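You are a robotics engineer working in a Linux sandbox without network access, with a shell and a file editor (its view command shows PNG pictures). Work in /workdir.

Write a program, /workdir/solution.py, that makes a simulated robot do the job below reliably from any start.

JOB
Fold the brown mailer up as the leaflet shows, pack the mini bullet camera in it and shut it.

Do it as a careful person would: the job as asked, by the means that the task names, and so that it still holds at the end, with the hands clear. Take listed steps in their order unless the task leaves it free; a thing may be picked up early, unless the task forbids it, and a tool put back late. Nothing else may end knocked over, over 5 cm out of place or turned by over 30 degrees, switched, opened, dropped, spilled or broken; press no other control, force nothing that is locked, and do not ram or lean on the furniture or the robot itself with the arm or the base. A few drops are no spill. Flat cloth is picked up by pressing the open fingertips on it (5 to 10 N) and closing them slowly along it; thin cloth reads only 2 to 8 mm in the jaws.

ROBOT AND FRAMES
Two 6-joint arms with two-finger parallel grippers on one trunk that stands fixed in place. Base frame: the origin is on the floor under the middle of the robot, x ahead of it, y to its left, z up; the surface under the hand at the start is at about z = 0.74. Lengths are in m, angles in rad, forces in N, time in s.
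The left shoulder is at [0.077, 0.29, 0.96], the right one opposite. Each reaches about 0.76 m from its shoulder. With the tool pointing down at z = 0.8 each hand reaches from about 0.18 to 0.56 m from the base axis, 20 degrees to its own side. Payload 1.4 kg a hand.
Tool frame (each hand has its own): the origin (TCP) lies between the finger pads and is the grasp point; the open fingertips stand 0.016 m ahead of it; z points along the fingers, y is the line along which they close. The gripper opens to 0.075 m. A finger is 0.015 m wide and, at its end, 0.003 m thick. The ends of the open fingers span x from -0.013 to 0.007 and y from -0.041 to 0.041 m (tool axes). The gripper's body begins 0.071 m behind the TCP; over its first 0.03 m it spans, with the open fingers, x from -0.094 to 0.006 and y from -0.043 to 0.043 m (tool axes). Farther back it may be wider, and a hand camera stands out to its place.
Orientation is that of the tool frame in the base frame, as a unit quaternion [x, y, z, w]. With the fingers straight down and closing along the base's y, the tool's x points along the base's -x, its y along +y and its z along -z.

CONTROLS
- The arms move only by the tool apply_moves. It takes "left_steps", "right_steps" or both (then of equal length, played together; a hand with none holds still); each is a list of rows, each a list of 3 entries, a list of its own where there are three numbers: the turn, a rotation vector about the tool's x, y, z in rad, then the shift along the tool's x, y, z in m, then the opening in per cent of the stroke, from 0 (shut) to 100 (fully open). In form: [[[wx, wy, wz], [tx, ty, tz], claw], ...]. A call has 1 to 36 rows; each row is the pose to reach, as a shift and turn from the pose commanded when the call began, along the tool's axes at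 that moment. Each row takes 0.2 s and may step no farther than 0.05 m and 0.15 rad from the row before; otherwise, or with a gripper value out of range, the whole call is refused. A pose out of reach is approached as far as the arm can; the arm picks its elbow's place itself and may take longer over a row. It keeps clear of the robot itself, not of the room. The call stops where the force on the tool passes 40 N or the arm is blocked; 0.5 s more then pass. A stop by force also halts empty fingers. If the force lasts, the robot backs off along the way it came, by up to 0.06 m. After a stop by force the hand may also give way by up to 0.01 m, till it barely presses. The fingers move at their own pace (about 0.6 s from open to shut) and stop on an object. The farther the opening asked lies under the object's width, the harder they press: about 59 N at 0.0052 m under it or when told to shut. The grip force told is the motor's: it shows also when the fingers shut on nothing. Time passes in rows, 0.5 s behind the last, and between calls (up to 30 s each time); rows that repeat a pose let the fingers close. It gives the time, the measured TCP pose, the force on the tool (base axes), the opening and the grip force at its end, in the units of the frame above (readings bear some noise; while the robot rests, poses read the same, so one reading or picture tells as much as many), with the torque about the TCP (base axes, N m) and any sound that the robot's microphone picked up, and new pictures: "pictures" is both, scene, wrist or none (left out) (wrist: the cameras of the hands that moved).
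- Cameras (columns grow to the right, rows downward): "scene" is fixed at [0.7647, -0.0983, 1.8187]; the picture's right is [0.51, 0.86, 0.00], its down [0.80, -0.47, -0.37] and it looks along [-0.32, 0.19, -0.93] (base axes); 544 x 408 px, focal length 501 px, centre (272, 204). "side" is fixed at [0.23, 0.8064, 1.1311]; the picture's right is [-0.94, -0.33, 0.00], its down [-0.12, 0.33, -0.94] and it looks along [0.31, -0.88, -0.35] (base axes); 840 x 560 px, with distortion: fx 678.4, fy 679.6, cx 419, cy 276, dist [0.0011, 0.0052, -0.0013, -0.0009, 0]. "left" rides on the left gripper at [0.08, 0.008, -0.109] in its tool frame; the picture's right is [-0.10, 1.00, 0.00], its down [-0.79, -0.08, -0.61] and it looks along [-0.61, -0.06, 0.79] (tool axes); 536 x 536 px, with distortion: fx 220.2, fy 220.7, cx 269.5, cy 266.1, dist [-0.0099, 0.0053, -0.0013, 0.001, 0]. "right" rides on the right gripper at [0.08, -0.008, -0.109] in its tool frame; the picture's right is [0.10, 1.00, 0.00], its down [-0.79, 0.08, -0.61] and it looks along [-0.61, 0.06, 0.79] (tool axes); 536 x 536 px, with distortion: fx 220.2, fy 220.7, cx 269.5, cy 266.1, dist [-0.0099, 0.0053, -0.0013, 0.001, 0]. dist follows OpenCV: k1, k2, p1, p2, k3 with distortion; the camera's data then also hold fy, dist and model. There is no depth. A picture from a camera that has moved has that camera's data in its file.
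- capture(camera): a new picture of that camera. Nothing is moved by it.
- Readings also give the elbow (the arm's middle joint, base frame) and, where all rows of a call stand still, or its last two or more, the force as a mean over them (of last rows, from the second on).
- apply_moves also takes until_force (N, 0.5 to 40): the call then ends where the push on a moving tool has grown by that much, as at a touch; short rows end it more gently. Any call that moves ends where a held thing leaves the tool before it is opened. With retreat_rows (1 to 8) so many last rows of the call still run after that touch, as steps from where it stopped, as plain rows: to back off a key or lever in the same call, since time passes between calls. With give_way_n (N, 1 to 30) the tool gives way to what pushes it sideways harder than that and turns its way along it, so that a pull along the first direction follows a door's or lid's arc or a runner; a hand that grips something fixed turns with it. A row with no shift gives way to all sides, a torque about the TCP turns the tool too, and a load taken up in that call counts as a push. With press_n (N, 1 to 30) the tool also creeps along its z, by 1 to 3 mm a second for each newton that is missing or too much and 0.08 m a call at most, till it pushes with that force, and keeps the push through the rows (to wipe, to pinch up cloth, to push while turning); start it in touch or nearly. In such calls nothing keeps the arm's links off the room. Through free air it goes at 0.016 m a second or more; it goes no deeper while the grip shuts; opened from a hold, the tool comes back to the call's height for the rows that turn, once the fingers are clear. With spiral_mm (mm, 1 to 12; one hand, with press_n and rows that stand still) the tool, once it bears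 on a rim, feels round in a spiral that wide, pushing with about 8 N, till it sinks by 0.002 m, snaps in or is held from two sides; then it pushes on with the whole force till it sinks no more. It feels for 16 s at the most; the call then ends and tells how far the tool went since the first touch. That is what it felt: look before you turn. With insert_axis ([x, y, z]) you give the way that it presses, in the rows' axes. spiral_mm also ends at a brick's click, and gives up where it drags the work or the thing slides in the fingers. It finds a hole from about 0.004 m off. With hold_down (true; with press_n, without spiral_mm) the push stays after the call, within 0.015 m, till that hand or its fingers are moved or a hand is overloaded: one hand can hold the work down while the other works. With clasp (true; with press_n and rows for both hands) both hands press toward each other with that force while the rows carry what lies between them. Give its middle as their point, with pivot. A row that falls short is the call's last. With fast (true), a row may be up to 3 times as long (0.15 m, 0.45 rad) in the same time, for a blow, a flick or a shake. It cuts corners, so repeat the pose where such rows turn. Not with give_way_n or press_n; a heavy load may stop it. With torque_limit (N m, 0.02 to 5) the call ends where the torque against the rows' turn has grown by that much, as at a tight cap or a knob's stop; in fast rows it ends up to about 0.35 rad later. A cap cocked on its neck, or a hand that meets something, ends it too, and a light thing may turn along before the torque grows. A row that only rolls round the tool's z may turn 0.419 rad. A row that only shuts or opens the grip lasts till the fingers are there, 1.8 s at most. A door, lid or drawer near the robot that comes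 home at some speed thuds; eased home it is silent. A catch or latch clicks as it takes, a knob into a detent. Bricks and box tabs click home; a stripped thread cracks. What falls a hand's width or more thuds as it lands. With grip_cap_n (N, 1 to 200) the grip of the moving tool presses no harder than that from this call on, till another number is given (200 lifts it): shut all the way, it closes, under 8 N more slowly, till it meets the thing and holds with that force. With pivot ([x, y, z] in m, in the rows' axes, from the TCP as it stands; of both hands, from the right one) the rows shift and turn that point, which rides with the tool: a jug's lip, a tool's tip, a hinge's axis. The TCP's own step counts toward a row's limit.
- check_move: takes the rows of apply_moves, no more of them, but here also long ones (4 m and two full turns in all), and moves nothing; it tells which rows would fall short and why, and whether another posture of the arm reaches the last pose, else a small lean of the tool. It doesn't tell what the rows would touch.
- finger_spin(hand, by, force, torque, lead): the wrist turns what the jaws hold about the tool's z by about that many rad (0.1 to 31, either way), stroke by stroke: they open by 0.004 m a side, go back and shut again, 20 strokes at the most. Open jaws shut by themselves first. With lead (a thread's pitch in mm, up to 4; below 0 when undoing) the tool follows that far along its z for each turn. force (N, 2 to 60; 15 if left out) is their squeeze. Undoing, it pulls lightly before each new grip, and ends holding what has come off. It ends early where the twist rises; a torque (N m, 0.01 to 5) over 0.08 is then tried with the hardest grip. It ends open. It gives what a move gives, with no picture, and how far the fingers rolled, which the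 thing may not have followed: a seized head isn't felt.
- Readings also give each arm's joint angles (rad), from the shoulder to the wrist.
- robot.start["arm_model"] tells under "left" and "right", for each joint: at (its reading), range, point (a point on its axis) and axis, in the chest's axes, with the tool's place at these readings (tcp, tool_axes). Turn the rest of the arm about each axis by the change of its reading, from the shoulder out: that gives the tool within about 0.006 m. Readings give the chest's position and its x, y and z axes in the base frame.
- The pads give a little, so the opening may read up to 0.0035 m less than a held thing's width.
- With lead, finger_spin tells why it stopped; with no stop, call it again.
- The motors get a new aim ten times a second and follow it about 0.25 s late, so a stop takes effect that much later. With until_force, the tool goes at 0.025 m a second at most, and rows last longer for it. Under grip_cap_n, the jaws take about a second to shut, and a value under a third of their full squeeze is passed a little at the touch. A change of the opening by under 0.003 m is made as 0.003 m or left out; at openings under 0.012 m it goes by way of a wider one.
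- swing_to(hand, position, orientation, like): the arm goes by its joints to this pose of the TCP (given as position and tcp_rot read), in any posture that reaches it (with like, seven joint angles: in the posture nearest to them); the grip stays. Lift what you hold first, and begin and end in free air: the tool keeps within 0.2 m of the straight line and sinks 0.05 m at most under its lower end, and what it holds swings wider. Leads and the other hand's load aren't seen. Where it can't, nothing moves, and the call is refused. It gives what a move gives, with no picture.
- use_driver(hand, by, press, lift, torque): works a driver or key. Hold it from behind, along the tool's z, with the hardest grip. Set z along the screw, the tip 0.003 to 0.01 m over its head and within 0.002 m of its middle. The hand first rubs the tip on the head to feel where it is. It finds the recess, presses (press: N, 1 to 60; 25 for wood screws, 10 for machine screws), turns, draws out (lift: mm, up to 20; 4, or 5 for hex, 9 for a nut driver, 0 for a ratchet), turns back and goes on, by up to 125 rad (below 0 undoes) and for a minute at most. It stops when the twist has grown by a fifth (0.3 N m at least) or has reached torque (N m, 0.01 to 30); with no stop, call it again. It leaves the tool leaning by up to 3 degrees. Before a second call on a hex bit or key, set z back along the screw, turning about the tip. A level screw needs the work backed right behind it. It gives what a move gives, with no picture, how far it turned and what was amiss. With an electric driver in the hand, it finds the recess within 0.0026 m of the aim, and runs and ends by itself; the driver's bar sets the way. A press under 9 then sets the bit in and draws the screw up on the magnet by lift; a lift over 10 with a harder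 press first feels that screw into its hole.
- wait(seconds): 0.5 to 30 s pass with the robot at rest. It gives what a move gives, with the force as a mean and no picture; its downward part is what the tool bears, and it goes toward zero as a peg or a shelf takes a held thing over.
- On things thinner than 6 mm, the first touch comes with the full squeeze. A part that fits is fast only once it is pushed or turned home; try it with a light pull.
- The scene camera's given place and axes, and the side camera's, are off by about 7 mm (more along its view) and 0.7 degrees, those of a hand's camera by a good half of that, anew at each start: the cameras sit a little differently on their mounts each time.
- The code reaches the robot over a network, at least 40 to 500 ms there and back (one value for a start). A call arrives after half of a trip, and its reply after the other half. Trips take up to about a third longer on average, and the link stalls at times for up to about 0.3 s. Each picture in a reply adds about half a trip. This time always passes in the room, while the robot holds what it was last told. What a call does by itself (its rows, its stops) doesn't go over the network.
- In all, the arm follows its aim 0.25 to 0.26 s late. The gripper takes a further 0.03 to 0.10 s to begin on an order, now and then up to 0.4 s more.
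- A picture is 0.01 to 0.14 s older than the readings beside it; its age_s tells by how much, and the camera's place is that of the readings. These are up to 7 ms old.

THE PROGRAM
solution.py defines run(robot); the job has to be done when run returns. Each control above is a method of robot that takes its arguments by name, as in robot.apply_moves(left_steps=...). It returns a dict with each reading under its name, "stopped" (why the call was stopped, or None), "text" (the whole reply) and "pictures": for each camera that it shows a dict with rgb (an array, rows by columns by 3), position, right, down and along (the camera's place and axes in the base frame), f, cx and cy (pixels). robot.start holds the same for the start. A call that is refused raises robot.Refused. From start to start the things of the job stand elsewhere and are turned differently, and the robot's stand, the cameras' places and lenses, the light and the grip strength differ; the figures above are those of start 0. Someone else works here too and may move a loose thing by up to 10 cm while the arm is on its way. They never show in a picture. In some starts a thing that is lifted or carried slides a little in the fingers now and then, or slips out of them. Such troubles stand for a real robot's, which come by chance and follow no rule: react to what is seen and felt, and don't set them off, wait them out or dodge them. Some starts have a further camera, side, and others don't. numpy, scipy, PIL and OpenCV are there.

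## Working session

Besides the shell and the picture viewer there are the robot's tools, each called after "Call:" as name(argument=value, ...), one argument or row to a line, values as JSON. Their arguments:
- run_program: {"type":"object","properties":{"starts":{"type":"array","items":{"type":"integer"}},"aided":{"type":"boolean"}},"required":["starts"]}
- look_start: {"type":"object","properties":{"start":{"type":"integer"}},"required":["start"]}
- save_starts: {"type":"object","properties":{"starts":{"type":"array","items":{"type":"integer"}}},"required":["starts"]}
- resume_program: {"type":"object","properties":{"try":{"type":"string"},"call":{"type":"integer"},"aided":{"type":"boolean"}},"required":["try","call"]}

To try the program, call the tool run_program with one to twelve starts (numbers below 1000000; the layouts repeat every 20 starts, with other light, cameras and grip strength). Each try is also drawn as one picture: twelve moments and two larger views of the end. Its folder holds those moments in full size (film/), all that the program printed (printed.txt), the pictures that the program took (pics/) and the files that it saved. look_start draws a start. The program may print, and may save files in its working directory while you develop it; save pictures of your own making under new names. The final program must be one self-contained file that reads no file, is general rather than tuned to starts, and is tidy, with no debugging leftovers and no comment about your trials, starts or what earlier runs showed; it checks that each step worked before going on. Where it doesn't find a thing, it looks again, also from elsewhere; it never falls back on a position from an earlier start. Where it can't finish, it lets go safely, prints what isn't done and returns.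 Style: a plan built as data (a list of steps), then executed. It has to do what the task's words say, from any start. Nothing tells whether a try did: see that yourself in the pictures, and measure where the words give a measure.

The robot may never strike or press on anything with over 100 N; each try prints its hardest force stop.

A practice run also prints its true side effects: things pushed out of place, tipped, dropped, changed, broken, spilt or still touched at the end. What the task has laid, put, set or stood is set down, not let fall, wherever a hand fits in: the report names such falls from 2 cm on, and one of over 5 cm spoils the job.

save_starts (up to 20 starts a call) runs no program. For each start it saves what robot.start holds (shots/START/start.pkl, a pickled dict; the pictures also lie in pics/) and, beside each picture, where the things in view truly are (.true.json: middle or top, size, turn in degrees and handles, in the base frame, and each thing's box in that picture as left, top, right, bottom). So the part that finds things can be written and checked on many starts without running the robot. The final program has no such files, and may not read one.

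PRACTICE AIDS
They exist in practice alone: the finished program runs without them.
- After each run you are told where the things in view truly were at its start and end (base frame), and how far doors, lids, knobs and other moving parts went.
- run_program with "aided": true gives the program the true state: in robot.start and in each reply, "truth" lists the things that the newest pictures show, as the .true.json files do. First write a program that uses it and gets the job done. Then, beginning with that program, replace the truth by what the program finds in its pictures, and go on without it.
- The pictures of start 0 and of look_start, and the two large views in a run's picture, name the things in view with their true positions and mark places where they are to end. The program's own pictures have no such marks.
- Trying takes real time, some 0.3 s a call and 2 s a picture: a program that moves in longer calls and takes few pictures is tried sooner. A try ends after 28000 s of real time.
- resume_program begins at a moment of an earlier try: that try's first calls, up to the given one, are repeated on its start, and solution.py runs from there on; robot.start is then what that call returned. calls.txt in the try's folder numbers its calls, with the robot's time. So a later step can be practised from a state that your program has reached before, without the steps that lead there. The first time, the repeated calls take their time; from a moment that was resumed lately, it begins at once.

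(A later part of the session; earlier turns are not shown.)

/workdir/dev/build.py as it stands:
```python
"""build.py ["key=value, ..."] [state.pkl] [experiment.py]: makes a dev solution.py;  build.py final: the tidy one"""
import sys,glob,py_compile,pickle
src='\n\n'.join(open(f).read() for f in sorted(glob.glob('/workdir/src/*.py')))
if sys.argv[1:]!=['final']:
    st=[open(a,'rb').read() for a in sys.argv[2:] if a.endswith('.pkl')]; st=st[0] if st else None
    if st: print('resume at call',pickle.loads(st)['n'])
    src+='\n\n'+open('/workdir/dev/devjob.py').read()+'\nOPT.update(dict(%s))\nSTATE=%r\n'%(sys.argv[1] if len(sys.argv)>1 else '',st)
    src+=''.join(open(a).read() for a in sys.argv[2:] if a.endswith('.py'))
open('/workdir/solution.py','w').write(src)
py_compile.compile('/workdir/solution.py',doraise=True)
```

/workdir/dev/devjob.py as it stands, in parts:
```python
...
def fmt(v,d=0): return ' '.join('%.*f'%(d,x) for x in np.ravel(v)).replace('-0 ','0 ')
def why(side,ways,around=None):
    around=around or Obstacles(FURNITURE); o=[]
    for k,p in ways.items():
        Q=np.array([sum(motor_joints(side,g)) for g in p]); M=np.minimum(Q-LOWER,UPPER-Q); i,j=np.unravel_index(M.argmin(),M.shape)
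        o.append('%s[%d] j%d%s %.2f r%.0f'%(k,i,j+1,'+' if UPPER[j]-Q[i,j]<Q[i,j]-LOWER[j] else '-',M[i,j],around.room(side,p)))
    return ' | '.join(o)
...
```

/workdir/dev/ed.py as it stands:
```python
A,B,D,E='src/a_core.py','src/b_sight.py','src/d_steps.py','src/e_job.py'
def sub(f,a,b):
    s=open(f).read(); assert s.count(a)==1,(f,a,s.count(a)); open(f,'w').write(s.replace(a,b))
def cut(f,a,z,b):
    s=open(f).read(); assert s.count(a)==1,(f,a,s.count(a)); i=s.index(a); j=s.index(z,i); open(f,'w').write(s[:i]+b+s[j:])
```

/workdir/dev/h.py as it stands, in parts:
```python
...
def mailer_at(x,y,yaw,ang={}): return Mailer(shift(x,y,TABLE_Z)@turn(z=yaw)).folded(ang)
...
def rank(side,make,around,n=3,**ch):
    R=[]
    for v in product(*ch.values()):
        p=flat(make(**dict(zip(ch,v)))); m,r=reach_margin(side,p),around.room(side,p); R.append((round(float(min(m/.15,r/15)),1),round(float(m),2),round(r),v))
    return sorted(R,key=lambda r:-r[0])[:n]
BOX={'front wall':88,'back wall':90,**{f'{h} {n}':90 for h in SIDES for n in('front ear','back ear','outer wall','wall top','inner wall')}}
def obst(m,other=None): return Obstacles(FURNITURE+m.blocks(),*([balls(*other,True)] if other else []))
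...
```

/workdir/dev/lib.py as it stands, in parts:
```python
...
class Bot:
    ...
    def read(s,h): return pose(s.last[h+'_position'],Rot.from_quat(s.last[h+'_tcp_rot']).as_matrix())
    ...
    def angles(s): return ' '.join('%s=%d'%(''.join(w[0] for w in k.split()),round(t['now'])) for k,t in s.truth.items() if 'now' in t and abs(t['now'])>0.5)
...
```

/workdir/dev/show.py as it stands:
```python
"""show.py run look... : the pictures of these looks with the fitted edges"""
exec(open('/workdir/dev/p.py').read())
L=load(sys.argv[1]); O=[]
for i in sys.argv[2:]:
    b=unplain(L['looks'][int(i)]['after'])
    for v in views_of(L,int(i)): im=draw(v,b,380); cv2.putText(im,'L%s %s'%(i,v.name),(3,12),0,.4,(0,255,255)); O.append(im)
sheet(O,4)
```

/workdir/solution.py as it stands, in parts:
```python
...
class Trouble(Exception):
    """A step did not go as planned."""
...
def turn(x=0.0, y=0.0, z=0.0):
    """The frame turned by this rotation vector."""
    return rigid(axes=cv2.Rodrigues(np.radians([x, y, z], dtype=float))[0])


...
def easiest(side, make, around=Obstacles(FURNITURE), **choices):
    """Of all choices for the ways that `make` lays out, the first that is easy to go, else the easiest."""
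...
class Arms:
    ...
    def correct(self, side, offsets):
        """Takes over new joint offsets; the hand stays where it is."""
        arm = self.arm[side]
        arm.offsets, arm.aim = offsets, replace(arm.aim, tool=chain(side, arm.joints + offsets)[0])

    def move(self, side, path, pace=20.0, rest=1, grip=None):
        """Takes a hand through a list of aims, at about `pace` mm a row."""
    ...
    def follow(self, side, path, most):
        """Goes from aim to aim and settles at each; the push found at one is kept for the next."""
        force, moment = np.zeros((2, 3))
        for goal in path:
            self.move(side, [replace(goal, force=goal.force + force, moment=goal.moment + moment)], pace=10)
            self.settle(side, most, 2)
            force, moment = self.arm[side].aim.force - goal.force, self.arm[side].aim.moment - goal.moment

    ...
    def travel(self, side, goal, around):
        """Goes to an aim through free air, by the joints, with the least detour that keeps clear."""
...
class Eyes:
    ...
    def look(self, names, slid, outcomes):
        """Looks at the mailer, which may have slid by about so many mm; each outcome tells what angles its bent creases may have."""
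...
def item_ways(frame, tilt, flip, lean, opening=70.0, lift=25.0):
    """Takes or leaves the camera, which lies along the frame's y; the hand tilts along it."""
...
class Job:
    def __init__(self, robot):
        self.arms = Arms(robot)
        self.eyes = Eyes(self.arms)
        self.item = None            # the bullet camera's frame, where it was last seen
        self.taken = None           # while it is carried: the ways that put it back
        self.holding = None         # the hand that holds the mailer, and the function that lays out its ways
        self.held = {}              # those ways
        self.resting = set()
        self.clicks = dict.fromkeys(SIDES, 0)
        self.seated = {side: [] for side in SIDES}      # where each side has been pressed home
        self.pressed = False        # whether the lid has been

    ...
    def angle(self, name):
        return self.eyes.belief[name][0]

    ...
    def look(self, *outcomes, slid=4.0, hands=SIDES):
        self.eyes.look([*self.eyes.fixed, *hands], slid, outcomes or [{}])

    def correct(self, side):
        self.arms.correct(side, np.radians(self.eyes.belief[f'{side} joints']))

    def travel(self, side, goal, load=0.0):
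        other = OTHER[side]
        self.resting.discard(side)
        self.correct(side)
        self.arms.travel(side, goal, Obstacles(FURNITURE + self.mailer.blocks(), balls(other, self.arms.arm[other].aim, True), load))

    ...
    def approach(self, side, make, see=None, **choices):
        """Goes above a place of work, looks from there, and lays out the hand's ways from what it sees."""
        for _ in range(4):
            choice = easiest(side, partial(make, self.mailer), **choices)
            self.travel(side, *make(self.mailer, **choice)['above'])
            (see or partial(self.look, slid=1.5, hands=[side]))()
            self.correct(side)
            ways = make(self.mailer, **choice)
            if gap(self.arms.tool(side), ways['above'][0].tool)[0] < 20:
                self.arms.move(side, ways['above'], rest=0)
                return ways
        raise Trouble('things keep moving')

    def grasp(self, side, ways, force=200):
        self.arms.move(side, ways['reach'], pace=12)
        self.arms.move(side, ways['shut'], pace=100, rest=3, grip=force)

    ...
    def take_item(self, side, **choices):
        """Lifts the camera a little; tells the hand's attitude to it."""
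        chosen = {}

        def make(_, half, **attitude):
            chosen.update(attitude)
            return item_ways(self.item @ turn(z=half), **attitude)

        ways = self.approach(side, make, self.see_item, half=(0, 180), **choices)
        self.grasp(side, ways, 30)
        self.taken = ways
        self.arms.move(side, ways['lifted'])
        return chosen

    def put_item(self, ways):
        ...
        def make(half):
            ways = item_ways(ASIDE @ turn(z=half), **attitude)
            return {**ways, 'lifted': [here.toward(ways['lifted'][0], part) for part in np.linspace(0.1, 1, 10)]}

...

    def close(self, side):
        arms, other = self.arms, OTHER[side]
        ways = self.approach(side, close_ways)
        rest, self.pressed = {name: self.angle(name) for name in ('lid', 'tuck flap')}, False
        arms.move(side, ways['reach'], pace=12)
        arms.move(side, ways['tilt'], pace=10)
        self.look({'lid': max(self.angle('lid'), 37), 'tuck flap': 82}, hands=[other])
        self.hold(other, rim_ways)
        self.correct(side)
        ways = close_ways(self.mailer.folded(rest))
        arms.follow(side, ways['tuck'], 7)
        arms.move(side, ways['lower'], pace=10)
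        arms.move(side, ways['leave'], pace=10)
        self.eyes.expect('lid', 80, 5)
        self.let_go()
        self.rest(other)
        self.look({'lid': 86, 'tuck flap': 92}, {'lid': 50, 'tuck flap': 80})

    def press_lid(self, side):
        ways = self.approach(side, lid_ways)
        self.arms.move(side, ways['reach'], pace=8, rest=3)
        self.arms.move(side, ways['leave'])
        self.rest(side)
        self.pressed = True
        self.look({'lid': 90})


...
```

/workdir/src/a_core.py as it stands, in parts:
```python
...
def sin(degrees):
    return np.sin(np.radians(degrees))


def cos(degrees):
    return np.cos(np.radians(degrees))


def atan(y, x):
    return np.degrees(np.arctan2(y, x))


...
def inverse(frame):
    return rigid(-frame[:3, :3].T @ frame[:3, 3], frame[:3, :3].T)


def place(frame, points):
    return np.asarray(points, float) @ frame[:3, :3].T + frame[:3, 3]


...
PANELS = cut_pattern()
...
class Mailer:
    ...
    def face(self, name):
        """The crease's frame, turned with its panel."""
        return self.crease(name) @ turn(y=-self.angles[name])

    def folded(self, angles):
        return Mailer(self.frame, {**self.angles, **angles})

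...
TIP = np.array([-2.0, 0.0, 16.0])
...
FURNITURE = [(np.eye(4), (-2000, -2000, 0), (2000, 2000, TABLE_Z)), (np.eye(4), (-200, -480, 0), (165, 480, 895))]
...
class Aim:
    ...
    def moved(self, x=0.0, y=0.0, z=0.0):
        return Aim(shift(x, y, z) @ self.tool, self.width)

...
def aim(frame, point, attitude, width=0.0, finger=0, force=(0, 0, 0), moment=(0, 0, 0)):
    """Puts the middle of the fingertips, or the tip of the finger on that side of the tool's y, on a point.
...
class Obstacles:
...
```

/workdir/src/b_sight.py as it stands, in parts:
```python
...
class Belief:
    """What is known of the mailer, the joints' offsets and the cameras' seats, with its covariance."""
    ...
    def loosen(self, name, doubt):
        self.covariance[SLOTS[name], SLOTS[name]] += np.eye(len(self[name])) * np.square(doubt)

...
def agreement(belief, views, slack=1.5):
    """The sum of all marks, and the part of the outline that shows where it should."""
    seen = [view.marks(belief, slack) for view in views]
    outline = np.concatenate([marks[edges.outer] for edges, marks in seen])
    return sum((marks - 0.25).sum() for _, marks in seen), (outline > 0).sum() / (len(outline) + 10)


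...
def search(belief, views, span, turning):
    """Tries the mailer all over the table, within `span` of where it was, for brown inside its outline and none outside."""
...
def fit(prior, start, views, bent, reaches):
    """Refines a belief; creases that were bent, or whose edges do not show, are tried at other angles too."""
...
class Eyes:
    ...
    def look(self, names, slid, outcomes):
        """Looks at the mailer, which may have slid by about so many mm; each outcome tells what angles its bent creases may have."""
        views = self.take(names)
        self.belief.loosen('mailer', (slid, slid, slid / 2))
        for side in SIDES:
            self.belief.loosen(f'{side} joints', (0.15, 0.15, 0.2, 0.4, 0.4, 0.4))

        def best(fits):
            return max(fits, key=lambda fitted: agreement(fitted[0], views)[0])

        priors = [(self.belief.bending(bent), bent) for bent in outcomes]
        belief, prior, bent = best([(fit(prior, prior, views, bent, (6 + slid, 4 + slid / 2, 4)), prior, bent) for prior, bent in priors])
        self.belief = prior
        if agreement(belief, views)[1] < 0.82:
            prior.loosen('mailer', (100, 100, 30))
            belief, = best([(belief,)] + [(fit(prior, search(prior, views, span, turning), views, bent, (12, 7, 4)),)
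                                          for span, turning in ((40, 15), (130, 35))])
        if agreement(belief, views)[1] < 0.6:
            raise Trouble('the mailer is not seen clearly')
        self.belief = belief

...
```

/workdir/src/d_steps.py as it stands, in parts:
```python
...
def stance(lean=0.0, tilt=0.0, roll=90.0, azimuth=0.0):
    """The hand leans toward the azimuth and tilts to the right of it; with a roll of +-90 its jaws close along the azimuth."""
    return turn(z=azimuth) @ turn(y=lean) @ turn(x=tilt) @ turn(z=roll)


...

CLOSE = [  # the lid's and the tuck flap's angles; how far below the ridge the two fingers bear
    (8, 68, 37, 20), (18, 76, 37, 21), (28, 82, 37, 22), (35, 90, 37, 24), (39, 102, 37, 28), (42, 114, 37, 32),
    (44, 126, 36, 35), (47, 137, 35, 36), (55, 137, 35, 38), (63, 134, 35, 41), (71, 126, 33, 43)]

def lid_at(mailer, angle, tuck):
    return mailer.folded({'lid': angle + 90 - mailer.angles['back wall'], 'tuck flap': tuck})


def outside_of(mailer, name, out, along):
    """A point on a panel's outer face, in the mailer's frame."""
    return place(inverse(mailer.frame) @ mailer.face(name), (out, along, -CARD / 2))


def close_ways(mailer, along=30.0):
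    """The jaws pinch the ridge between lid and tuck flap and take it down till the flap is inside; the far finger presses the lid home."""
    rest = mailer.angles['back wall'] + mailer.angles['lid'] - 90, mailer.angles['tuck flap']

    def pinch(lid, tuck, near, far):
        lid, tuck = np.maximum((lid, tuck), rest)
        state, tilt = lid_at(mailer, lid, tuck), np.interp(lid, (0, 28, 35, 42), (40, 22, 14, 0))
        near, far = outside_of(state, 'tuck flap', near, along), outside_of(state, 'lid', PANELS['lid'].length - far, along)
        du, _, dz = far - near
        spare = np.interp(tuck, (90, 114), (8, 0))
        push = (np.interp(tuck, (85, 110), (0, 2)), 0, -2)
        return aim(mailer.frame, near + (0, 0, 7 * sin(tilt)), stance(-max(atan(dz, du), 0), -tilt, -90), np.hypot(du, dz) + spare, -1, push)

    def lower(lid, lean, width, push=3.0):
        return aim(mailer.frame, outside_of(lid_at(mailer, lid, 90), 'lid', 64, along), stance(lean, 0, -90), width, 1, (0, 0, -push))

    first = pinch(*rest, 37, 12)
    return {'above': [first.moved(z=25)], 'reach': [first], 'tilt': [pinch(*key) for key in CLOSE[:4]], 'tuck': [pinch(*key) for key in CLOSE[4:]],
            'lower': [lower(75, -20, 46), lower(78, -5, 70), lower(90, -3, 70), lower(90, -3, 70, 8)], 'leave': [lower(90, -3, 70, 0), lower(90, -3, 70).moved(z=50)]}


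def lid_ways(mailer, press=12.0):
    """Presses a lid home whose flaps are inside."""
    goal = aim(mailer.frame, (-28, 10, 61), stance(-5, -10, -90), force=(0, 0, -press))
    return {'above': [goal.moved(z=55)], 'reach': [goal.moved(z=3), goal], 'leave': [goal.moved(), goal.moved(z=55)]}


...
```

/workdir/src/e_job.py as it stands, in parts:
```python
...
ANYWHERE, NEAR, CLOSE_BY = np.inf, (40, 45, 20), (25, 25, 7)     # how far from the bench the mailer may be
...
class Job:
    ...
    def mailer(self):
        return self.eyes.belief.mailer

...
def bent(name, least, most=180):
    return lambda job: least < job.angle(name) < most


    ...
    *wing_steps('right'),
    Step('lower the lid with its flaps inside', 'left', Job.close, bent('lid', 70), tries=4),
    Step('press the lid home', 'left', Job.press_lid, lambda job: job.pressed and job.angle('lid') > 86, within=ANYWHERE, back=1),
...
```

```bash
cd /workdir && cat > /tmp/e.py <<'E'
exec(open('/workdir/dev/ed.py').read())
cut(D,"CLOSE = [","def lid_at",'''CLOSE = {  # the lid's and the tuck flap's angles; how far below the ridge the two fingers bear
    'bend': [(6, 62, 42, 16), (12, 76, 42, 18), (16, 90, 42, 22), (19, 104, 41, 28), (21, 118, 40, 34), (22, 130, 39, 38), (22, 142, 38, 38)],
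    'lower': [(30, 141, 37, 37), (38, 139, 36, 36), (47, 137, 35, 36), (55, 137, 35, 38), (63, 134, 35, 41), (71, 126, 33, 43)]}


''')
cut(D,"def close_ways","def lid_ways",'''def close_ways(mailer, along=15.0, tilt=40.0):
    """The jaws pinch the ridge between lid and tuck flap and take it down till the flap is inside; the far finger presses the lid home."""
    rest = mailer.angles['back wall'] + mailer.angles['lid'] - 90, mailer.angles['tuck flap']

    def pinch(lid, tuck, near, far):
        lid, tuck = np.maximum((lid, tuck), rest)
        state, tilted = lid_at(mailer, lid, tuck), tilt * np.interp(lid + tuck, (70, 170), (1, 0))
        near, far = outside_of(state, 'tuck flap', near, along), outside_of(state, 'lid', PANELS['lid'].length - far, along)
        du, _, dz = far - near
        spare = np.interp(tuck, (90, 114), (8, 0))
        push = np.interp(tuck - rest[1], (0, 50), (0, 2.5)) * np.array([sin(lid), 0, -cos(lid)])
        return aim(mailer.frame, near + (0, 0, 7 * sin(tilted)), stance(-max(atan(dz, du), 0), -tilted, -90), np.hypot(du, dz) + spare, -1, push)

    def press(lid, lean, width, push=3.0):
        return aim(mailer.frame, outside_of(lid_at(mailer, lid, 90), 'lid', 64, along), stance(lean, 0, -90), width, 1, (0, 0, -push))

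    first = pinch(*rest, 42, 12).moved(*-6 * mailer.face('tuck flap')[:3, 2])
    return {'above': [first.moved(z=18)], 'reach': [first], **{part: [pinch(*key) for key in keys] for part, keys in CLOSE.items()},
            'press': [press(75, -20, 46), press(78, -5, 70), press(90, -3, 70), press(90, -3, 70, 8)],
            'leave': [press(90, -3, 70, 0), press(90, -3, 70).moved(z=50)]}


''')
E
cp -r src /tmp/src_082; python3 /tmp/e.py; cat > /tmp/t.py <<'E'
exec(open('/workdir/dev/h.py').read())
for st in [(425,20,-2),(450,-5,-9),(450,45,5),(400,-5,5),(400,45,-9)]:
  for lid,tf in[(-3,48),(10,75),(50,45)]:
    m=mailer_at(*st,{**BOX,'lid':lid,'tuck flap':tf,'left lid wing':87,'right lid wing':87})
    for tilt in(40,):
        print(st,lid,tf,tilt,why('left',close_ways(m,tilt=tilt),obst(m.folded({'lid':60,'tuck flap':120}))))
m=mailer_at(425,20,-2,{**BOX,'lid':-3,'tuck flap':48}); I=inverse(m.frame)
for k,p in close_ways(m).items():
    for g in p: T=I@g.tool; print(k,fmt(place(T,TIP-(0,g.width/2,0))),'/',fmt(place(T,TIP+(0,g.width/2,0))),'w%.0f'%g.width,fmt(T[:3,2],2))
E
python3 /tmp/t.py
```

```text
(425, 20, -2) -3 48 40 above[0] j4+ 0.31 r180 | reach[0] j4+ 0.39 r166 | bend[6] j4+ 0.35 r93 | lower[0] j4+ 0.55 r41 | press[3] j4+ 0.64 r33 | leave[1] j4+ 0.48 r33
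(425, 20, -2) 10 75 40 above[0] j4+ 0.48 r152 | reach[0] j4+ 0.55 r138 | bend[6] j4+ 0.35 r93 | lower[0] j4+ 0.55 r41 | press[3] j4+ 0.64 r33 | leave[1] j4+ 0.48 r33
(425, 20, -2) 50 45 40 above[0] j4+ 0.73 r112 | reach[0] j4+ 0.80 r95 | bend[0] j4+ 0.89 r57 | lower[2] j4+ 1.03 r41 | press[3] j4+ 0.64 r33 | leave[1] j4+ 0.48 r33
(450, -5, -9) -3 48 40 above[0] j3- -0.16 r180 | reach[0] j3- -0.16 r166 | bend[5] j4+ 0.12 r93 | lower[0] j4+ 0.46 r41 | press[3] j4+ 0.55 r33 | leave[1] j4+ 0.40 r33
(450, -5, -9) 10 75 40 above[0] j4+ 0.23 r152 | reach[0] j4+ 0.32 r138 | bend[5] j4+ 0.12 r93 | lower[0] j4+ 0.46 r41 | press[3] j4+ 0.55 r33 | leave[1] j4+ 0.40 r33
(450, -5, -9) 50 45 40 above[0] j4+ 0.58 r112 | reach[0] j4+ 0.65 r95 | bend[0] j4+ 0.77 r57 | lower[2] j4+ 1.03 r41 | press[3] j4+ 0.55 r33 | leave[1] j4+ 0.40 r33
(450, 45, 5) -3 48 40 above[0] j4+ 0.35 r180 | reach[0] j4+ 0.44 r166 | bend[6] j4+ 0.32 r93 | lower[0] j4+ 0.52 r41 | press[3] j4+ 0.61 r33 | leave[1] j4+ 0.46 r33
(450, 45, 5) 10 75 40 above[0] j4+ 0.51 r152 | reach[0] j4+ 0.58 r138 | bend[6] j4+ 0.32 r93 | lower[0] j4+ 0.52 r41 | press[3] j4+ 0.61 r33 | leave[1] j4+ 0.46 r33
(450, 45, 5) 50 45 40 above[0] j4+ 0.76 r112 | reach[0] j4+ 0.82 r95 | bend[0] j4+ 0.90 r57 | lower[2] j4+ 0.99 r41 | press[3] j4+ 0.61 r33 | leave[1] j4+ 0.46 r33
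(400, -5, 5) -3 48 40 above[0] j4+ 0.57 r180 | reach[0] j4+ 0.64 r166 | bend[6] j4+ 0.35 r93 | lower[0] j4+ 0.51 r41 | press[1] j4+ 0.61 r33 | leave[1] j4+ 0.45 r33
(400, -5, 5) 10 75 40 above[0] j4+ 0.66 r152 | reach[0] j4+ 0.72 r138 | bend[6] j4+ 0.35 r93 | lower[0] j4+ 0.51 r41 | press[1] j4+ 0.61 r33 | leave[1] j4+ 0.45 r33
(400, -5, 5) 50 45 40 above[0] j4+ 0.86 r112 | reach[0] j4+ 0.93 r95 | bend[5] j4+ 0.91 r57 | lower[2] j4+ 0.90 r41 | press[1] j4+ 0.61 r33 | leave[1] j4+ 0.45 r33
(400, 45, -9) -3 48 40 above[0] j4+ 0.24 r180 | reach[0] j4+ 0.31 r166 | bend[5] j4+ 0.46 r93 | lower[0] j4+ 0.68 r41 | press[3] j4+ 0.74 r33 | leave[1] j4+ 0.59 r33
(400, 45, -9) 10 75 40 above[0] j4+ 0.42 r152 | reach[0] j4+ 0.49 r138 | bend[5] j4+ 0.46 r93 | lower[0] j4+ 0.68 r41 | press[3] j4+ 0.74 r33 | leave[1] j4+ 0.59 r33
(400, 45, -9) 50 45 40 above[0] j4+ 0.68 r112 | reach[0] j4+ 0.75 r95 | bend[0] j4+ 0.88 r57 | lower[5] j3+ 0.95 r41 | press[3] j4+ 0.74 r33 | leave[1] j4+ 0.59 r33
above 35 15 221 / 95 15 221 w60 -0.00 -0.64 -0.77
reach 35 15 203 / 95 15 203 w60 -0.00 -0.64 -0.77
bend 5 15 185 / 66 15 185 w61 -0.00 -0.64 -0.77
bend -10 15 168 / 50 15 168 w59 0.00 -0.54 -0.84
bend -16 15 153 / 42 15 153 w57 -0.00 -0.43 -0.90
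bend -15 15 139 / 34 15 139 w49 0.00 -0.32 -0.95
bend -11 15 129 / 30 15 129 w41 0.00 -0.21 -0.98
bend -5 15 123 / 30 15 123 w35 -0.00 -0.13 -0.99
bend 3 15 121 / 30 15 122 w27 0.05 -0.04 -1.00
lower -5 15 114 / 21 15 119 w27 0.18 -0.00 -0.98
lower -14 15 106 / 13 15 114 w28 0.30 -0.00 -0.95
lower -21 15 96 / 5 15 107 w29 0.40 0.00 -0.92
lower -26 15 85 / 0 15 99 w29 0.47 0.00 -0.88
lower -30 15 73 / -2 15 90 w33 0.50 -0.00 -0.86
lower -37 15 61 / -4 15 81 w38 0.51 0.00 -0.86
press -51 15 62 / -7 15 77 w46 0.34 -0.00 -0.94
press -78 15 68 / -8 15 74 w70 0.09 -0.00 -1.00
press -80 15 57 / -10 15 61 w70 0.05 0.00 -1.00
press -80 15 57 / -10 15 61 w70 0.05 0.00 -1.00
leave -80 15 57 / -10 15 61 w70 0.05 0.00 -1.00
leave -80 15 107 / -10 15 111 w70 0.05 0.00 -1.00
```

```bash
cd /workdir && cat > /tmp/e.py <<'E'
exec(open('/workdir/dev/ed.py').read())
cut(E,"    def close(self, side):","    def press_lid",'''    def close(self, side):
        arms = self.arms
        ways = self.approach(side, close_ways, along=(15, 35, 55), tilt=(40, 50, 30))
        rest, self.pressed = {name: self.angle(name) for name in ('lid', 'tuck flap')}, False
        arms.move(side, ways['reach'], pace=12)
        for part in CLOSE:
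            arms.follow(side, ways[part], 6)
            lid, tuck = np.maximum(CLOSE[part][-1][:2], (rest['lid'], 0))
            self.look({'lid': lid, 'tuck flap': tuck - 8}, {'lid': lid + 10, 'tuck flap': 85})
            if self.angle('tuck flap') < 104:
                raise Trouble('the tuck flap has got away')
            self.correct(side)
            ways = close_ways(self.mailer.folded(rest), **self.choice)
        arms.move(side, ways['press'], pace=10)
        arms.move(side, ways['leave'], pace=10)
        self.rest(side)
        self.look({'lid': 86, 'tuck flap': 92}, {'lid': 50, 'tuck flap': 60})

''')
sub(E,'''            choice = easiest(side, partial(make, self.mailer), **choices)
            self.travel(side, *make(self.mailer, **choice)['above'])''','''            self.choice = easiest(side, partial(make, self.mailer), **choices)
            self.travel(side, *make(self.mailer, **self.choice)['above'])''')
sub(E,"ways = make(self.mailer, **choice)","ways = make(self.mailer, **self.choice)")
sub(E,"        self.resting = set()\n","        self.choice = {}            # what was chosen for the ways that were laid out last\n        self.resting = set()\n")
cut(E,"        chosen = {}\n","        self.grasp(side, ways, 30)",'''        def make(_, half, **attitude):
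            return item_ways(self.item @ turn(z=half), **attitude)

        ways = self.approach(side, make, self.see_item, half=(0, 180), **choices)
''')
sub(E,"        return chosen\n","        return {name: self.choice[name] for name in choices}\n")
E
python3 /tmp/e.py; python3 dev/build.py "oracle=False,first=24,last=25,peek=(24,),split=3,cams=('side',)" runs/082_start41/state_24_612.pkl && sed -i "s/Job.close, bent('lid', 70), tries=4)/Job.close, bent('lid', 70), tries=1)/" solution.py
```

```text
resume at call 612
```

Call:
resume_program(
  try="082_start41",
  call=612,
  aided=true,
)

```text
start 41: the program ran to its end; ended at 966 s after 121 calls; force stops 0; side effects: none; picture: runs/084_start41/film.png
truly, at the start (base frame, m): brown mailer middle [0.338, 0.14, 0.741], turned -128.0 degrees; mini bullet camera middle [0.376, -0.235, 0.761], turned -69.0 degrees; brown mailer inside top [0.341, 0.138, 0.743], turned -128.0 degrees; brown mailer right back ear middle [0.333, 0.001, 0.741], turned to 0.0 degrees (shut 90.0, open 0.0); brown mailer left outer wall middle [0.413, 0.237, 0.741], turned to -0.0 degrees (shut 90.0, open 0.0); brown mailer right lid wing middle [0.406, -0.042, 0.741], turned to 0.0 degrees (shut 90.0, open 0.0); brown mailer front wall middle [0.273, 0.191, 0.741], turned to 0.0 degrees (shut 90.0, open 0.0); brown mailer back wall middle [0.404, 0.09, 0.741], turned to -0.0 degrees (shut 90.0, open 0.0); brown mailer left front ear middle [0.343, 0.28, 0.741], turned to -0.0 degrees (shut 90.0, open 0.0); brown mailer left back ear middle [0.472, 0.18, 0.741], turned to 0.0 degrees (shut 90.0, open 0.0); brown mailer left wall top middle [0.433, 0.263, 0.741], turned to 0.0 degrees (shut 90.0,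 open 0.0); brown mailer right inner wall middle [0.224, -0.007, 0.741], turned to 0.0 degrees (shut 90.0, open 0.0); brown mailer right wall top middle [0.243, 0.018, 0.741], turned to 0.0 degrees (shut 90.0, open 0.0); brown mailer right outer wall middle [0.263, 0.043, 0.741], turned to -0.0 degrees (shut 90.0, open 0.0); brown mailer left inner wall middle [0.452, 0.288, 0.741], turned to 0.0 degrees (shut 90.0, open 0.0); brown mailer lid middle [0.468, 0.04, 0.741], turned to -0.0 degrees (shut 90.0, open 0.0)
truly, at the end (base frame, m): brown mailer middle [0.418, 0.008, 0.741], turned -88.0 degrees; brown mailer left wall top middle [0.416, 0.098, 0.8], turned to 83.5 degrees (shut 90.0, open 0.0); brown mailer left outer wall middle [0.415, 0.101, 0.771], turned to 89.6 degrees (shut 90.0, open 0.0); brown mailer left front ear middle [0.385, 0.097, 0.769], turned to 89.5 degrees (shut 90.0, open 0.0); brown mailer left inner wall middle [0.416, 0.094, 0.772], turned to 95.7 degrees (shut 90.0, open 0.0); brown mailer left lid wing middle [0.416, 0.09, 0.777], turned to 88.9 degrees (shut 90.0, open 0.0); brown mailer right wall top middle [0.421, -0.082, 0.8], turned to 85.4 degrees (shut 90.0, open 0.0); brown mailer right outer wall middle [0.421, -0.086, 0.771], turned to 89.5 degrees (shut 90.0, open 0.0); brown mailer right inner wall middle [0.421, -0.079, 0.772], turned to 93.8 degrees (shut 90.0, open 0.0); brown mailer right lid wing middle [0.421, -0.075, 0.777], turned to 88.9 degrees (shut 90.0, open 0.0); brown mailer lid middle [0.418, 0.008, 0.798], turned to 89.9 degrees (shut 90.0, open 0.0); brown mailer tuck flap middle [0.367, 0.006, 0.772], turned to 91.0 degrees (shut 90.0, open 0.0); brown mailer front wall middle [0.364, 0.006, 0.77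], turned to 89.2 degrees (shut 90.0, open 0.0); brown mailer back wall middle [0.472, 0.009, 0.771], turned to 91.2 degrees (shut 90.0, open 0.0); mailer leaflet middle [0.712, 0.035, 0.873], turned -92.0 degrees
truly, parts that move: brown mailer right back ear turns from 90 (shut) to 0 (open) degrees: 0 at the start, 0 to 0 on the way, 0 at the end; brown mailer left outer wall turns from 90 (shut) to 0 (open) degrees: -0 at the start, -0 to 89.6 on the way, 89.6 at the end; brown mailer right lid wing turns from 90 (shut) to 0 (open) degrees: 0 at the start, 0 to 89 on the way, 88.9 at the end; brown mailer front wall turns from 90 (shut) to 0 (open) degrees: 0 at the start, 0 to 89.4 on the way, 89.2 at the end; brown mailer back wall turns from 90 (shut) to 0 (open) degrees: -0 at the start, -0 to 91.3 on the way, 91.2 at the end; brown mailer left front ear turns from 90 (shut) to 0 (open) degrees: -0 at the start, -0 to 89.5 on the way, 89.5 at the end; brown mailer left back ear turns from 90 (shut) to 0 (open) degrees: 0 at the start, 0 to 0 on the way, 0 at the end; brown mailer left wall top turns from 90 (shut) to 0 (open) degrees: 0 at the start, 0 to 84.4 on the way, 83.5 at the end
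left []
```

```bash
cd /workdir && cut -c1-130 runs/084_start41/dev.txt
```

```text
S24 #612 lower the lid with its flaps inside
    #618 l tip -36 95 84 err 1 1 1 F 2 -2 -1 w40 g0 | fw=89 bw=90 l=-3 tf=49 lfe=90 lbe=90 low=90 lwt=84 liw=96 llw=88 rfe=90 rbe=
  L0 #626 ssl q0.96 0s |  @438 7 1 | d -12 1 -0  
    #628 l tip 65 13 222 err 1 -2 2 F -4 1 -2 w61 g0 |  @438 7 1
    #630 l tip 64 15 198 err 0 0 -5 F 4 -2 1 w61 g0 | tf=52 @438 7 1
    #632 l tip 40 15 185 err 4 0 1 F 4 -1 1 w61 g0 | l=5 tf=62 @438 7 1
    #634 l tip 37 15 185 err 1 0 -0 F 3 -1 0 w61 g0 |  @438 7 1
    #636 l tip 24 15 170 err 4 0 2 F 2 -1 3 w61 g0 | l=11 tf=74 @438 7 1
    #638 l tip 21 15 168 err 0 0 -0 F 2 -1 2 w61 g0 | l=13 @438 7 1
    #640 l tip 16 15 158 err 2 0 5 F -1 0 3 w58 g0 | l=15 tf=85 @438 7 1
    #642 l tip 14 14 154 err 0 -1 1 F 1 1 5 w58 g0 | tf=88 @438 7 1
    #644 l tip 6 15 141 err -4 0 1 F -3 2 2 w50 g0 | l=21 tf=100 @438 7 1
    #646 l tip 8 16 139 err -2 1 -1 F -3 2 4 w50 g1 | tf=103 @438 7 1
    #648 l tip 8 16 137 err -2 1 -3 F 2 -2 4 w50 g0 | l=23 tf=106 @438 7 1
    #650 l tip 7 14 131 err -3 -1 2 F -3 3 3 w41 g1 | l=19 tf=116 @438 7 1
    #652 l tip 9 16 132 err -1 1 3 F -4 3 3 w41 g1 |  @438 7 1
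    #654 l tip 9 16 131 err -1 1 2 F -3 3 4 w41 g1 |  @438 7 1
    #656 l tip 12 14 131 err -1 -1 7 F -4 4 4 w33 g1 | tf=126 @437 7 1
    #658 l tip 13 16 130 err 0 1 7 F -1 0 5 w33 g1 |  @437 7 1
    #660 l tip 13 16 124 err 0 1 0 F -4 2 3 w33 g2 | tf=133 @437 7 1
    #662 l tip 17 15 124 err 0 0 2 F -3 3 4 w26 g2 | tf=144 @436 8 1
    #664 l tip 19 15 125 err 1 0 4 F -4 5 1 w26 g2 | l=16 @436 8 1
    #666 l tip 18 14 124 err 1 -1 3 F -3 3 3 w26 g1 |  @436 8 1
  L1 #670 sslr q0.94 3s |  @436 8 1 | d -12 0 0 l+3 
    #672 l tip 20 13 123 err 12 -2 7 F 3 -1 3 w26 g2 | l=19 tf=149 @436 8 1
    #674 l tip 18 13 122 err 10 -2 6 F 1 0 1 w27 g3 |  @436 8 1
    #676 l tip 11 13 120 err 3 -2 4 F 1 0 3 w26 g2 |  @430 8 1
    #678 l tip 7 13 117 err 7 -2 7 F 4 -1 4 w27 g2 | l=25 @429 8 2
    #680 l tip 6 13 115 err 6 -2 5 F 1 0 4 w27 g3 |  @429 8 2
    #682 l tip 5 13 114 err 5 -2 4 F 2 -1 4 w27 g2 |  @429 8 2
    #684 l tip 0 13 110 err 8 -2 9 F 4 -2 3 w28 g2 | l=32 @428 8 2
    #686 l tip -1 13 108 err 7 -2 6 F 0 -1 5 w28 g3 |  @428 8 2
    #688 l tip -4 13 107 err 3 -2 5 F 2 0 3 w28 g3 | l=35 @427 8 2
    #690 l tip -8 13 101 err 4 -2 10 F 2 -1 4 w28 g2 | l=42 @427 8 2
    #692 l tip -10 13 100 err 3 -2 8 F 0 1 5 w28 g4 |  @427 8 2
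    #694 l tip -9 14 97 err 3 -1 6 F -1 1 4 w28 g3 | l=45 @427 8 2
    #696 l tip -14 14 86 err 2 -1 5 F 0 -1 7 w31 g3 | l=55 tf=147 @427 8 2
    #698 l tip -14 14 84 err 2 -1 3 F -1 0 7 w31 g3 | l=57 @427 8 2
    #700 l tip -16 15 81 err 0 0 -0 F -1 0 6 w31 g5 | l=62 @427 8 2
    #702 l tip -20 14 72 err 0 -1 1 F 0 0 6 w37 g6 | l=70 tf=142 rlw=88 @427 8 1
  L2 #706 sslr q0.95 2s |  @427 8 1 | d -13 1 1 tf-15 
    #708 l tip -36 15 63 err 9 0 4 F -3 3 3 w71 g1 | l=84 tf=95 @419 8 2
    #710 l tip -38 13 58 err 6 -2 -1 F 2 0 8 w71 g0 | l=91 tf=92 @418 8 2
    #712 l tip -42 18 106 err 3 3 -3 F 0 0 -1 w70 g0 |  @418 8 2
  L3 #720 sslr q0.94 3s |  @418 8 2 | d -12 0 -0 l+19 
S25 #720 press the lid home
  L4 #725 ssl q0.98 0s |  @418 8 2 | d -12 0 -0 l+18 tf-5 
  L5 #733 sslr q0.94 1s |  @418 8 2 | d -12 0 -0 tf-7 
END []
```

```bash
cd /workdir && cat > /tmp/e.py <<'E'
exec(open('/workdir/dev/ed.py').read())
sub(D,"(22, 130, 39, 38), (22, 142, 38, 38)],","(22, 128, 39, 38), (22, 137, 38, 38)],")
sub(D,"[(30, 141, 37, 37), (38, 139, 36, 36), (47, 137, 35, 36), (55, 137, 35, 38), (63, 134, 35, 41), (71, 126, 33, 43)]","[(30, 136, 37, 37), (38, 135, 36, 36), (47, 134, 35, 36), (55, 133, 34, 38), (63, 130, 32, 41), (71, 122, 29, 43)]")
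sub(D,"press(75, -20, 46), press(78, -5, 70)","press(75, -12, 44), press(78, -3, 70)")
sub(E,"Job.close, bent('lid', 70), tries=4)","Job.close, bent('lid', 70), within=ANYWHERE, tries=5)")
cut(B,"        if agreement(belief, views)[1] < 0.82:\n            prior.loosen","        if agreement(belief, views)[1] < 0.6:",'''        lost = Belief(prior.values, prior.covariance)
        lost.loosen('mailer', (100, 100, 30))
        for span, turning, enough in ((40, 15, 0.82), (130, 35, 0.82), (260, 60, 0.6)):
            if agreement(belief, views)[1] < enough:
                belief, = best([(belief,), (fit(lost, search(lost, views, span, turning), views, bent, (12 + span / 40, 7, 4)),)])
''')
E
python3 /tmp/e.py; sed -n '/def look(self, names/,/self.belief = belief/p' src/b_sight.py
cat > /tmp/t.py <<'E'
exec(open('/workdir/dev/h.py').read())
for st in [(450,-5,-9),(460,-15,-12),(460,50,10),(380,-20,10),(370,50,-12),(350,0,0)]:
  for lid,tf in[(-3,48),(10,75),(50,45)]:
    m=mailer_at(*st,{**BOX,'lid':lid,'tuck flap':tf,'left lid wing':87,'right lid wing':87})
    print(st,lid,tf,rank('left',partial(close_ways,m),Obstacles(FURNITURE),2,along=(15,35,55),tilt=(40,50,30)))
E
python3 /tmp/t.py; python3 dev/build.py "oracle=False,first=24,last=25" runs/082_start47/state_24_539.pkl
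```

```text
    def look(self, names, slid, outcomes):
        """Looks at the mailer, which may have slid by about so many mm; each outcome tells what angles its bent creases may have."""
        views = self.take(names)
        self.belief.loosen('mailer', (slid, slid, slid / 2))
        for side in SIDES:
            self.belief.loosen(f'{side} joints', (0.15, 0.15, 0.2, 0.4, 0.4, 0.4))

        def best(fits):
            return max(fits, key=lambda fitted: agreement(fitted[0], views)[0])

        priors = [(self.belief.bending(bent), bent) for bent in outcomes]
        belief, prior, bent = best([(fit(prior, prior, views, bent, (6 + slid, 4 + slid / 2, 4)), prior, bent) for prior, bent in priors])
        self.belief = prior
        lost = Belief(prior.values, prior.covariance)
        lost.loosen('mailer', (100, 100, 30))
        for span, turning, enough in ((40, 15, 0.82), (130, 35, 0.82), (260, 60, 0.6)):
            if agreement(belief, views)[1] < enough:
                belief, = best([(belief,), (fit(lost, search(lost, views, span, turning), views, bent, (12 + span / 40, 7, 4)),)])
        if agreement(belief, views)[1] < 0.6:
            raise Trouble('the mailer is not seen clearly')
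        self.belief = belief
(450, -5, -9) -3 48 [(-1.1, -0.16, 137, (15, 40)), (-1.1, -0.16, 137, (15, 50))]
(450, -5, -9) 10 75 [(1.5, 0.23, 137, (55, 50)), (1.4, 0.21, 137, (55, 40))]
(450, -5, -9) 50 45 [(3.1, 0.47, 137, (55, 40)), (3.1, 0.47, 137, (55, 50))]
(460, -15, -12) -3 48 [(-1.1, -0.16, 137, (15, 40)), (-1.1, -0.16, 137, (15, 50))]
(460, -15, -12) 10 75 [(0.6, 0.09, 137, (55, 50)), (0.2, 0.03, 137, (55, 40))]
(460, -15, -12) 50 45 [(2.9, 0.43, 137, (55, 40)), (2.9, 0.43, 137, (55, 50))]
(460, 50, 10) -3 48 [(2.6, 0.4, 137, (55, 50)), (2.5, 0.38, 137, (55, 40))]
(460, 50, 10) 10 75 [(2.6, 0.4, 137, (55, 50)), (2.5, 0.38, 137, (55, 40))]
(460, 50, 10) 50 45 [(3.4, 0.51, 137, (55, 40)), (3.4, 0.51, 137, (55, 50))]
(380, -20, 10) -3 48 [(3.3, 0.49, 93, (55, 50)), (3.1, 0.47, 93, (55, 40))]
(380, -20, 10) 10 75 [(3.3, 0.49, 93, (55, 50)), (3.1, 0.47, 93, (55, 40))]
(380, -20, 10) 50 45 [(3.5, 0.52, 92, (55, 40)), (3.5, 0.52, 91, (55, 50))]
(370, 50, -12) -3 48 [(2.3, 0.35, 80, (15, 50)), (1.9, 0.28, 80, (15, 40))]
(370, 50, -12) 10 75 [(3.3, 0.5, 80, (15, 50)), (3.0, 0.45, 80, (15, 40))]
(370, 50, -12) 50 45 [(4.4, 0.66, 84, (35, 40)), (4.4, 0.66, 84, (35, 50))]
(350, 0, 0) -3 48 [(3.7, 0.56, 66, (55, 50)), (3.6, 0.54, 66, (55, 40))]
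(350, 0, 0) 10 75 [(3.7, 0.56, 66, (55, 50)), (3.6, 0.54, 66, (55, 40))]
(350, 0, 0) 50 45 [(4.1, 0.62, 66, (55, 40)), (4.1, 0.62, 66, (55, 50))]
resume at call 539
```

Call:
resume_program(
  try="082_start47",
  call=539,
  aided=true,
)

```text
start 47: the program ran to its end; ended at 994 s after 121 calls; force stops 0; side effects: none; picture: runs/085_start47/film.png
truly, at the start (base frame, m): brown mailer middle [0.422, 0.157, 0.741], turned -58.0 degrees; mini bullet camera middle [0.467, -0.106, 0.761], turned 98.0 degrees; brown mailer inside top [0.426, 0.159, 0.743], turned -58.0 degrees; brown mailer left front ear middle [0.293, 0.21, 0.741], turned to -0.0 degrees (shut 90.0, open 0.0); brown mailer left outer wall middle [0.358, 0.261, 0.741], turned to -0.0 degrees (shut 90.0, open 0.0); brown mailer left wall top middle [0.341, 0.288, 0.741], turned to 0.0 degrees (shut 90.0, open 0.0); brown mailer left inner wall middle [0.324, 0.315, 0.741], turned to 0.0 degrees (shut 90.0, open 0.0); brown mailer front wall middle [0.352, 0.113, 0.741], turned to 0.0 degrees (shut 90.0, open 0.0); brown mailer left back ear middle [0.432, 0.296, 0.741], turned to 0.0 degrees (shut 90.0, open 0.0); brown mailer back wall middle [0.493, 0.201, 0.741], turned to -0.0 degrees (shut 90.0, open 0.0); brown mailer left lid wing middle [0.508, 0.331, 0.741], turned to 0.0 degrees (shut 90.0, open 0.0); brown mailer right front ear middle [0.413, 0.017, 0.741], turned to -0.0 degrees (shut 90.0, open 0.0); brown mailer lid middle [0.562, 0.243, 0.741], turned to -0.0 degrees (shut 90.0, open 0.0); brown mailer right outer wall middle [0.487, 0.053, 0.741], turned to -0.0 degrees (shut 90.0, open 0.0); brown mailer right back ear middle [0.551, 0.103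, 0.741], turned to 0.0 degrees (shut 90.0, open 0.0); brown mailer right wall top middle [0.504, 0.025, 0.741], turned to 0.0 degrees (shut 90.0, open 0.0)
truly, at the end (base frame, m): brown mailer left wall top middle [0.428, 0.144, 0.8], turned to 82.5 degrees (shut 90.0, open 0.0); brown mailer left outer wall middle [0.429, 0.147, 0.771], turned to 89.6 degrees (shut 90.0, open 0.0); brown mailer left inner wall middle [0.428, 0.14, 0.772], turned to 96.7 degrees (shut 90.0, open 0.0); brown mailer left lid wing middle [0.428, 0.136, 0.776], turned to 89.0 degrees (shut 90.0, open 0.0); brown mailer lid middle [0.423, 0.054, 0.797], turned to 90.9 degrees (shut 90.0, open 0.0); brown mailer front wall middle [0.368, 0.058, 0.77], turned to 89.2 degrees (shut 90.0, open 0.0); brown mailer tuck flap middle [0.372, 0.057, 0.77], turned to 89.9 degrees (shut 90.0, open 0.0); brown mailer right wall top middle [0.416, -0.036, 0.8], turned to 85.5 degrees (shut 90.0, open 0.0); brown mailer right outer wall middle [0.416, -0.039, 0.771], turned to 89.5 degrees (shut 90.0, open 0.0); brown mailer right inner wall middle [0.416, -0.032, 0.772], turned to 93.8 degrees (shut 90.0, open 0.0); brown mailer right lid wing middle [0.417, -0.028, 0.776], turned to 88.9 degrees (shut 90.0, open 0.0); brown mailer back wall middle [0.475, 0.05, 0.771], turned to 91.3 degrees (shut 90.0, open 0.0)
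truly, parts that move: brown mailer left front ear turns from 90 (shut) to 0 (open) degrees: -0 at the start, -28.8 to 151.3 on the way, 89.5 at the end; brown mailer left outer wall turns from 90 (shut) to 0 (open) degrees: -0 at the start, -2.1 to 90.3 on the way, 89.6 at the end; brown mailer left wall top turns from 90 (shut) to 0 (open) degrees: 0 at the start, 0 to 94.3 on the way, 82.5 at the end; brown mailer left inner wall turns from 90 (shut) to 0 (open) degrees: 0 at the start, 0 to 111.4 on the way, 96.7 at the end; brown mailer front wall turns from 90 (shut) to 0 (open) degrees: 0 at the start, 0 to 147.3 on the way, 89.2 at the end; brown mailer left back ear turns from 90 (shut) to 0 (open) degrees: 0 at the start, 0 to 157.4 on the way, 89.5 at the end; brown mailer back wall turns from 90 (shut) to 0 (open) degrees: -0 at the start, -0 to 129.4 on the way, 91.3 at the end; brown mailer left lid wing turns from 90 (shut) to 0 (open) degrees: 0 at the start, -14.6 to 161.7 on the way, 89 at the end
left []
```

```bash
cd /workdir && cut -c1-170 runs/085_start47/dev.txt; python3 dev/show.py 084s41 1 2 3
```

```text
S24 #539 lower the lid with its flaps inside
  L0 #547 ssl q0.98 0s | fw=89 bw=90 l=-3 tf=48 lfe=90 lbe=90 low=90 lwt=83 liw=97 llw=85 rfe=90 rbe=90 row=90 rwt=86 riw=94 rlw=85 @411 22 -4 | d -4 -6 -1 lwt+3 
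  L1 #569 sslr q0.98 2s | l=17 tf=142 @411 22 -4 | d -5 -6 -1 l+3 tf-3 lwt+3 
  L2 #591 sslr q0.97 4s | l=48 tf=145 llw=88 rlw=88 @395 25 -2 | d -5 -6 -1 tf-38 lwt+3 rlw-3 
  L3 #598 sslr q0.99 4s | l=32 tf=89 llw=85 rlw=85 @387 53 -2 | d -4 -6 -1 lwt+3 
  L4 #603 ssl q0.98 0s |  @387 53 -2 | d -4 -6 -1 lwt+3 
  L5 #621 sslr q0.90 2s | l=45 tf=123 llw=88 rlw=88 @405 52 -4 | d -4 -6 -1 tf-5 lwt+3 
  L6 #641 sslr q0.98 4s | l=73 tf=102 @423 54 -4 | d -5 -7 -1 tf+7 lwt+3 rlw-3 
  L7 #648 sslr q0.98 2s | l=69 @423 54 -4 | d -5 -7 -1 lwt+3 rlw-3 
S25 #648 press the lid home
  L8 #652 ssl q0.98 0s |  @423 54 -4 | d -5 -7 -1 lwt+3 rlw-3 
  L9 #660 sslr q0.98 1s | l=91 tf=90 @422 54 -4 | d -4 -7 -1 l+12 tf+13 lwt+3 llw-3 rlw-5 
END []
```

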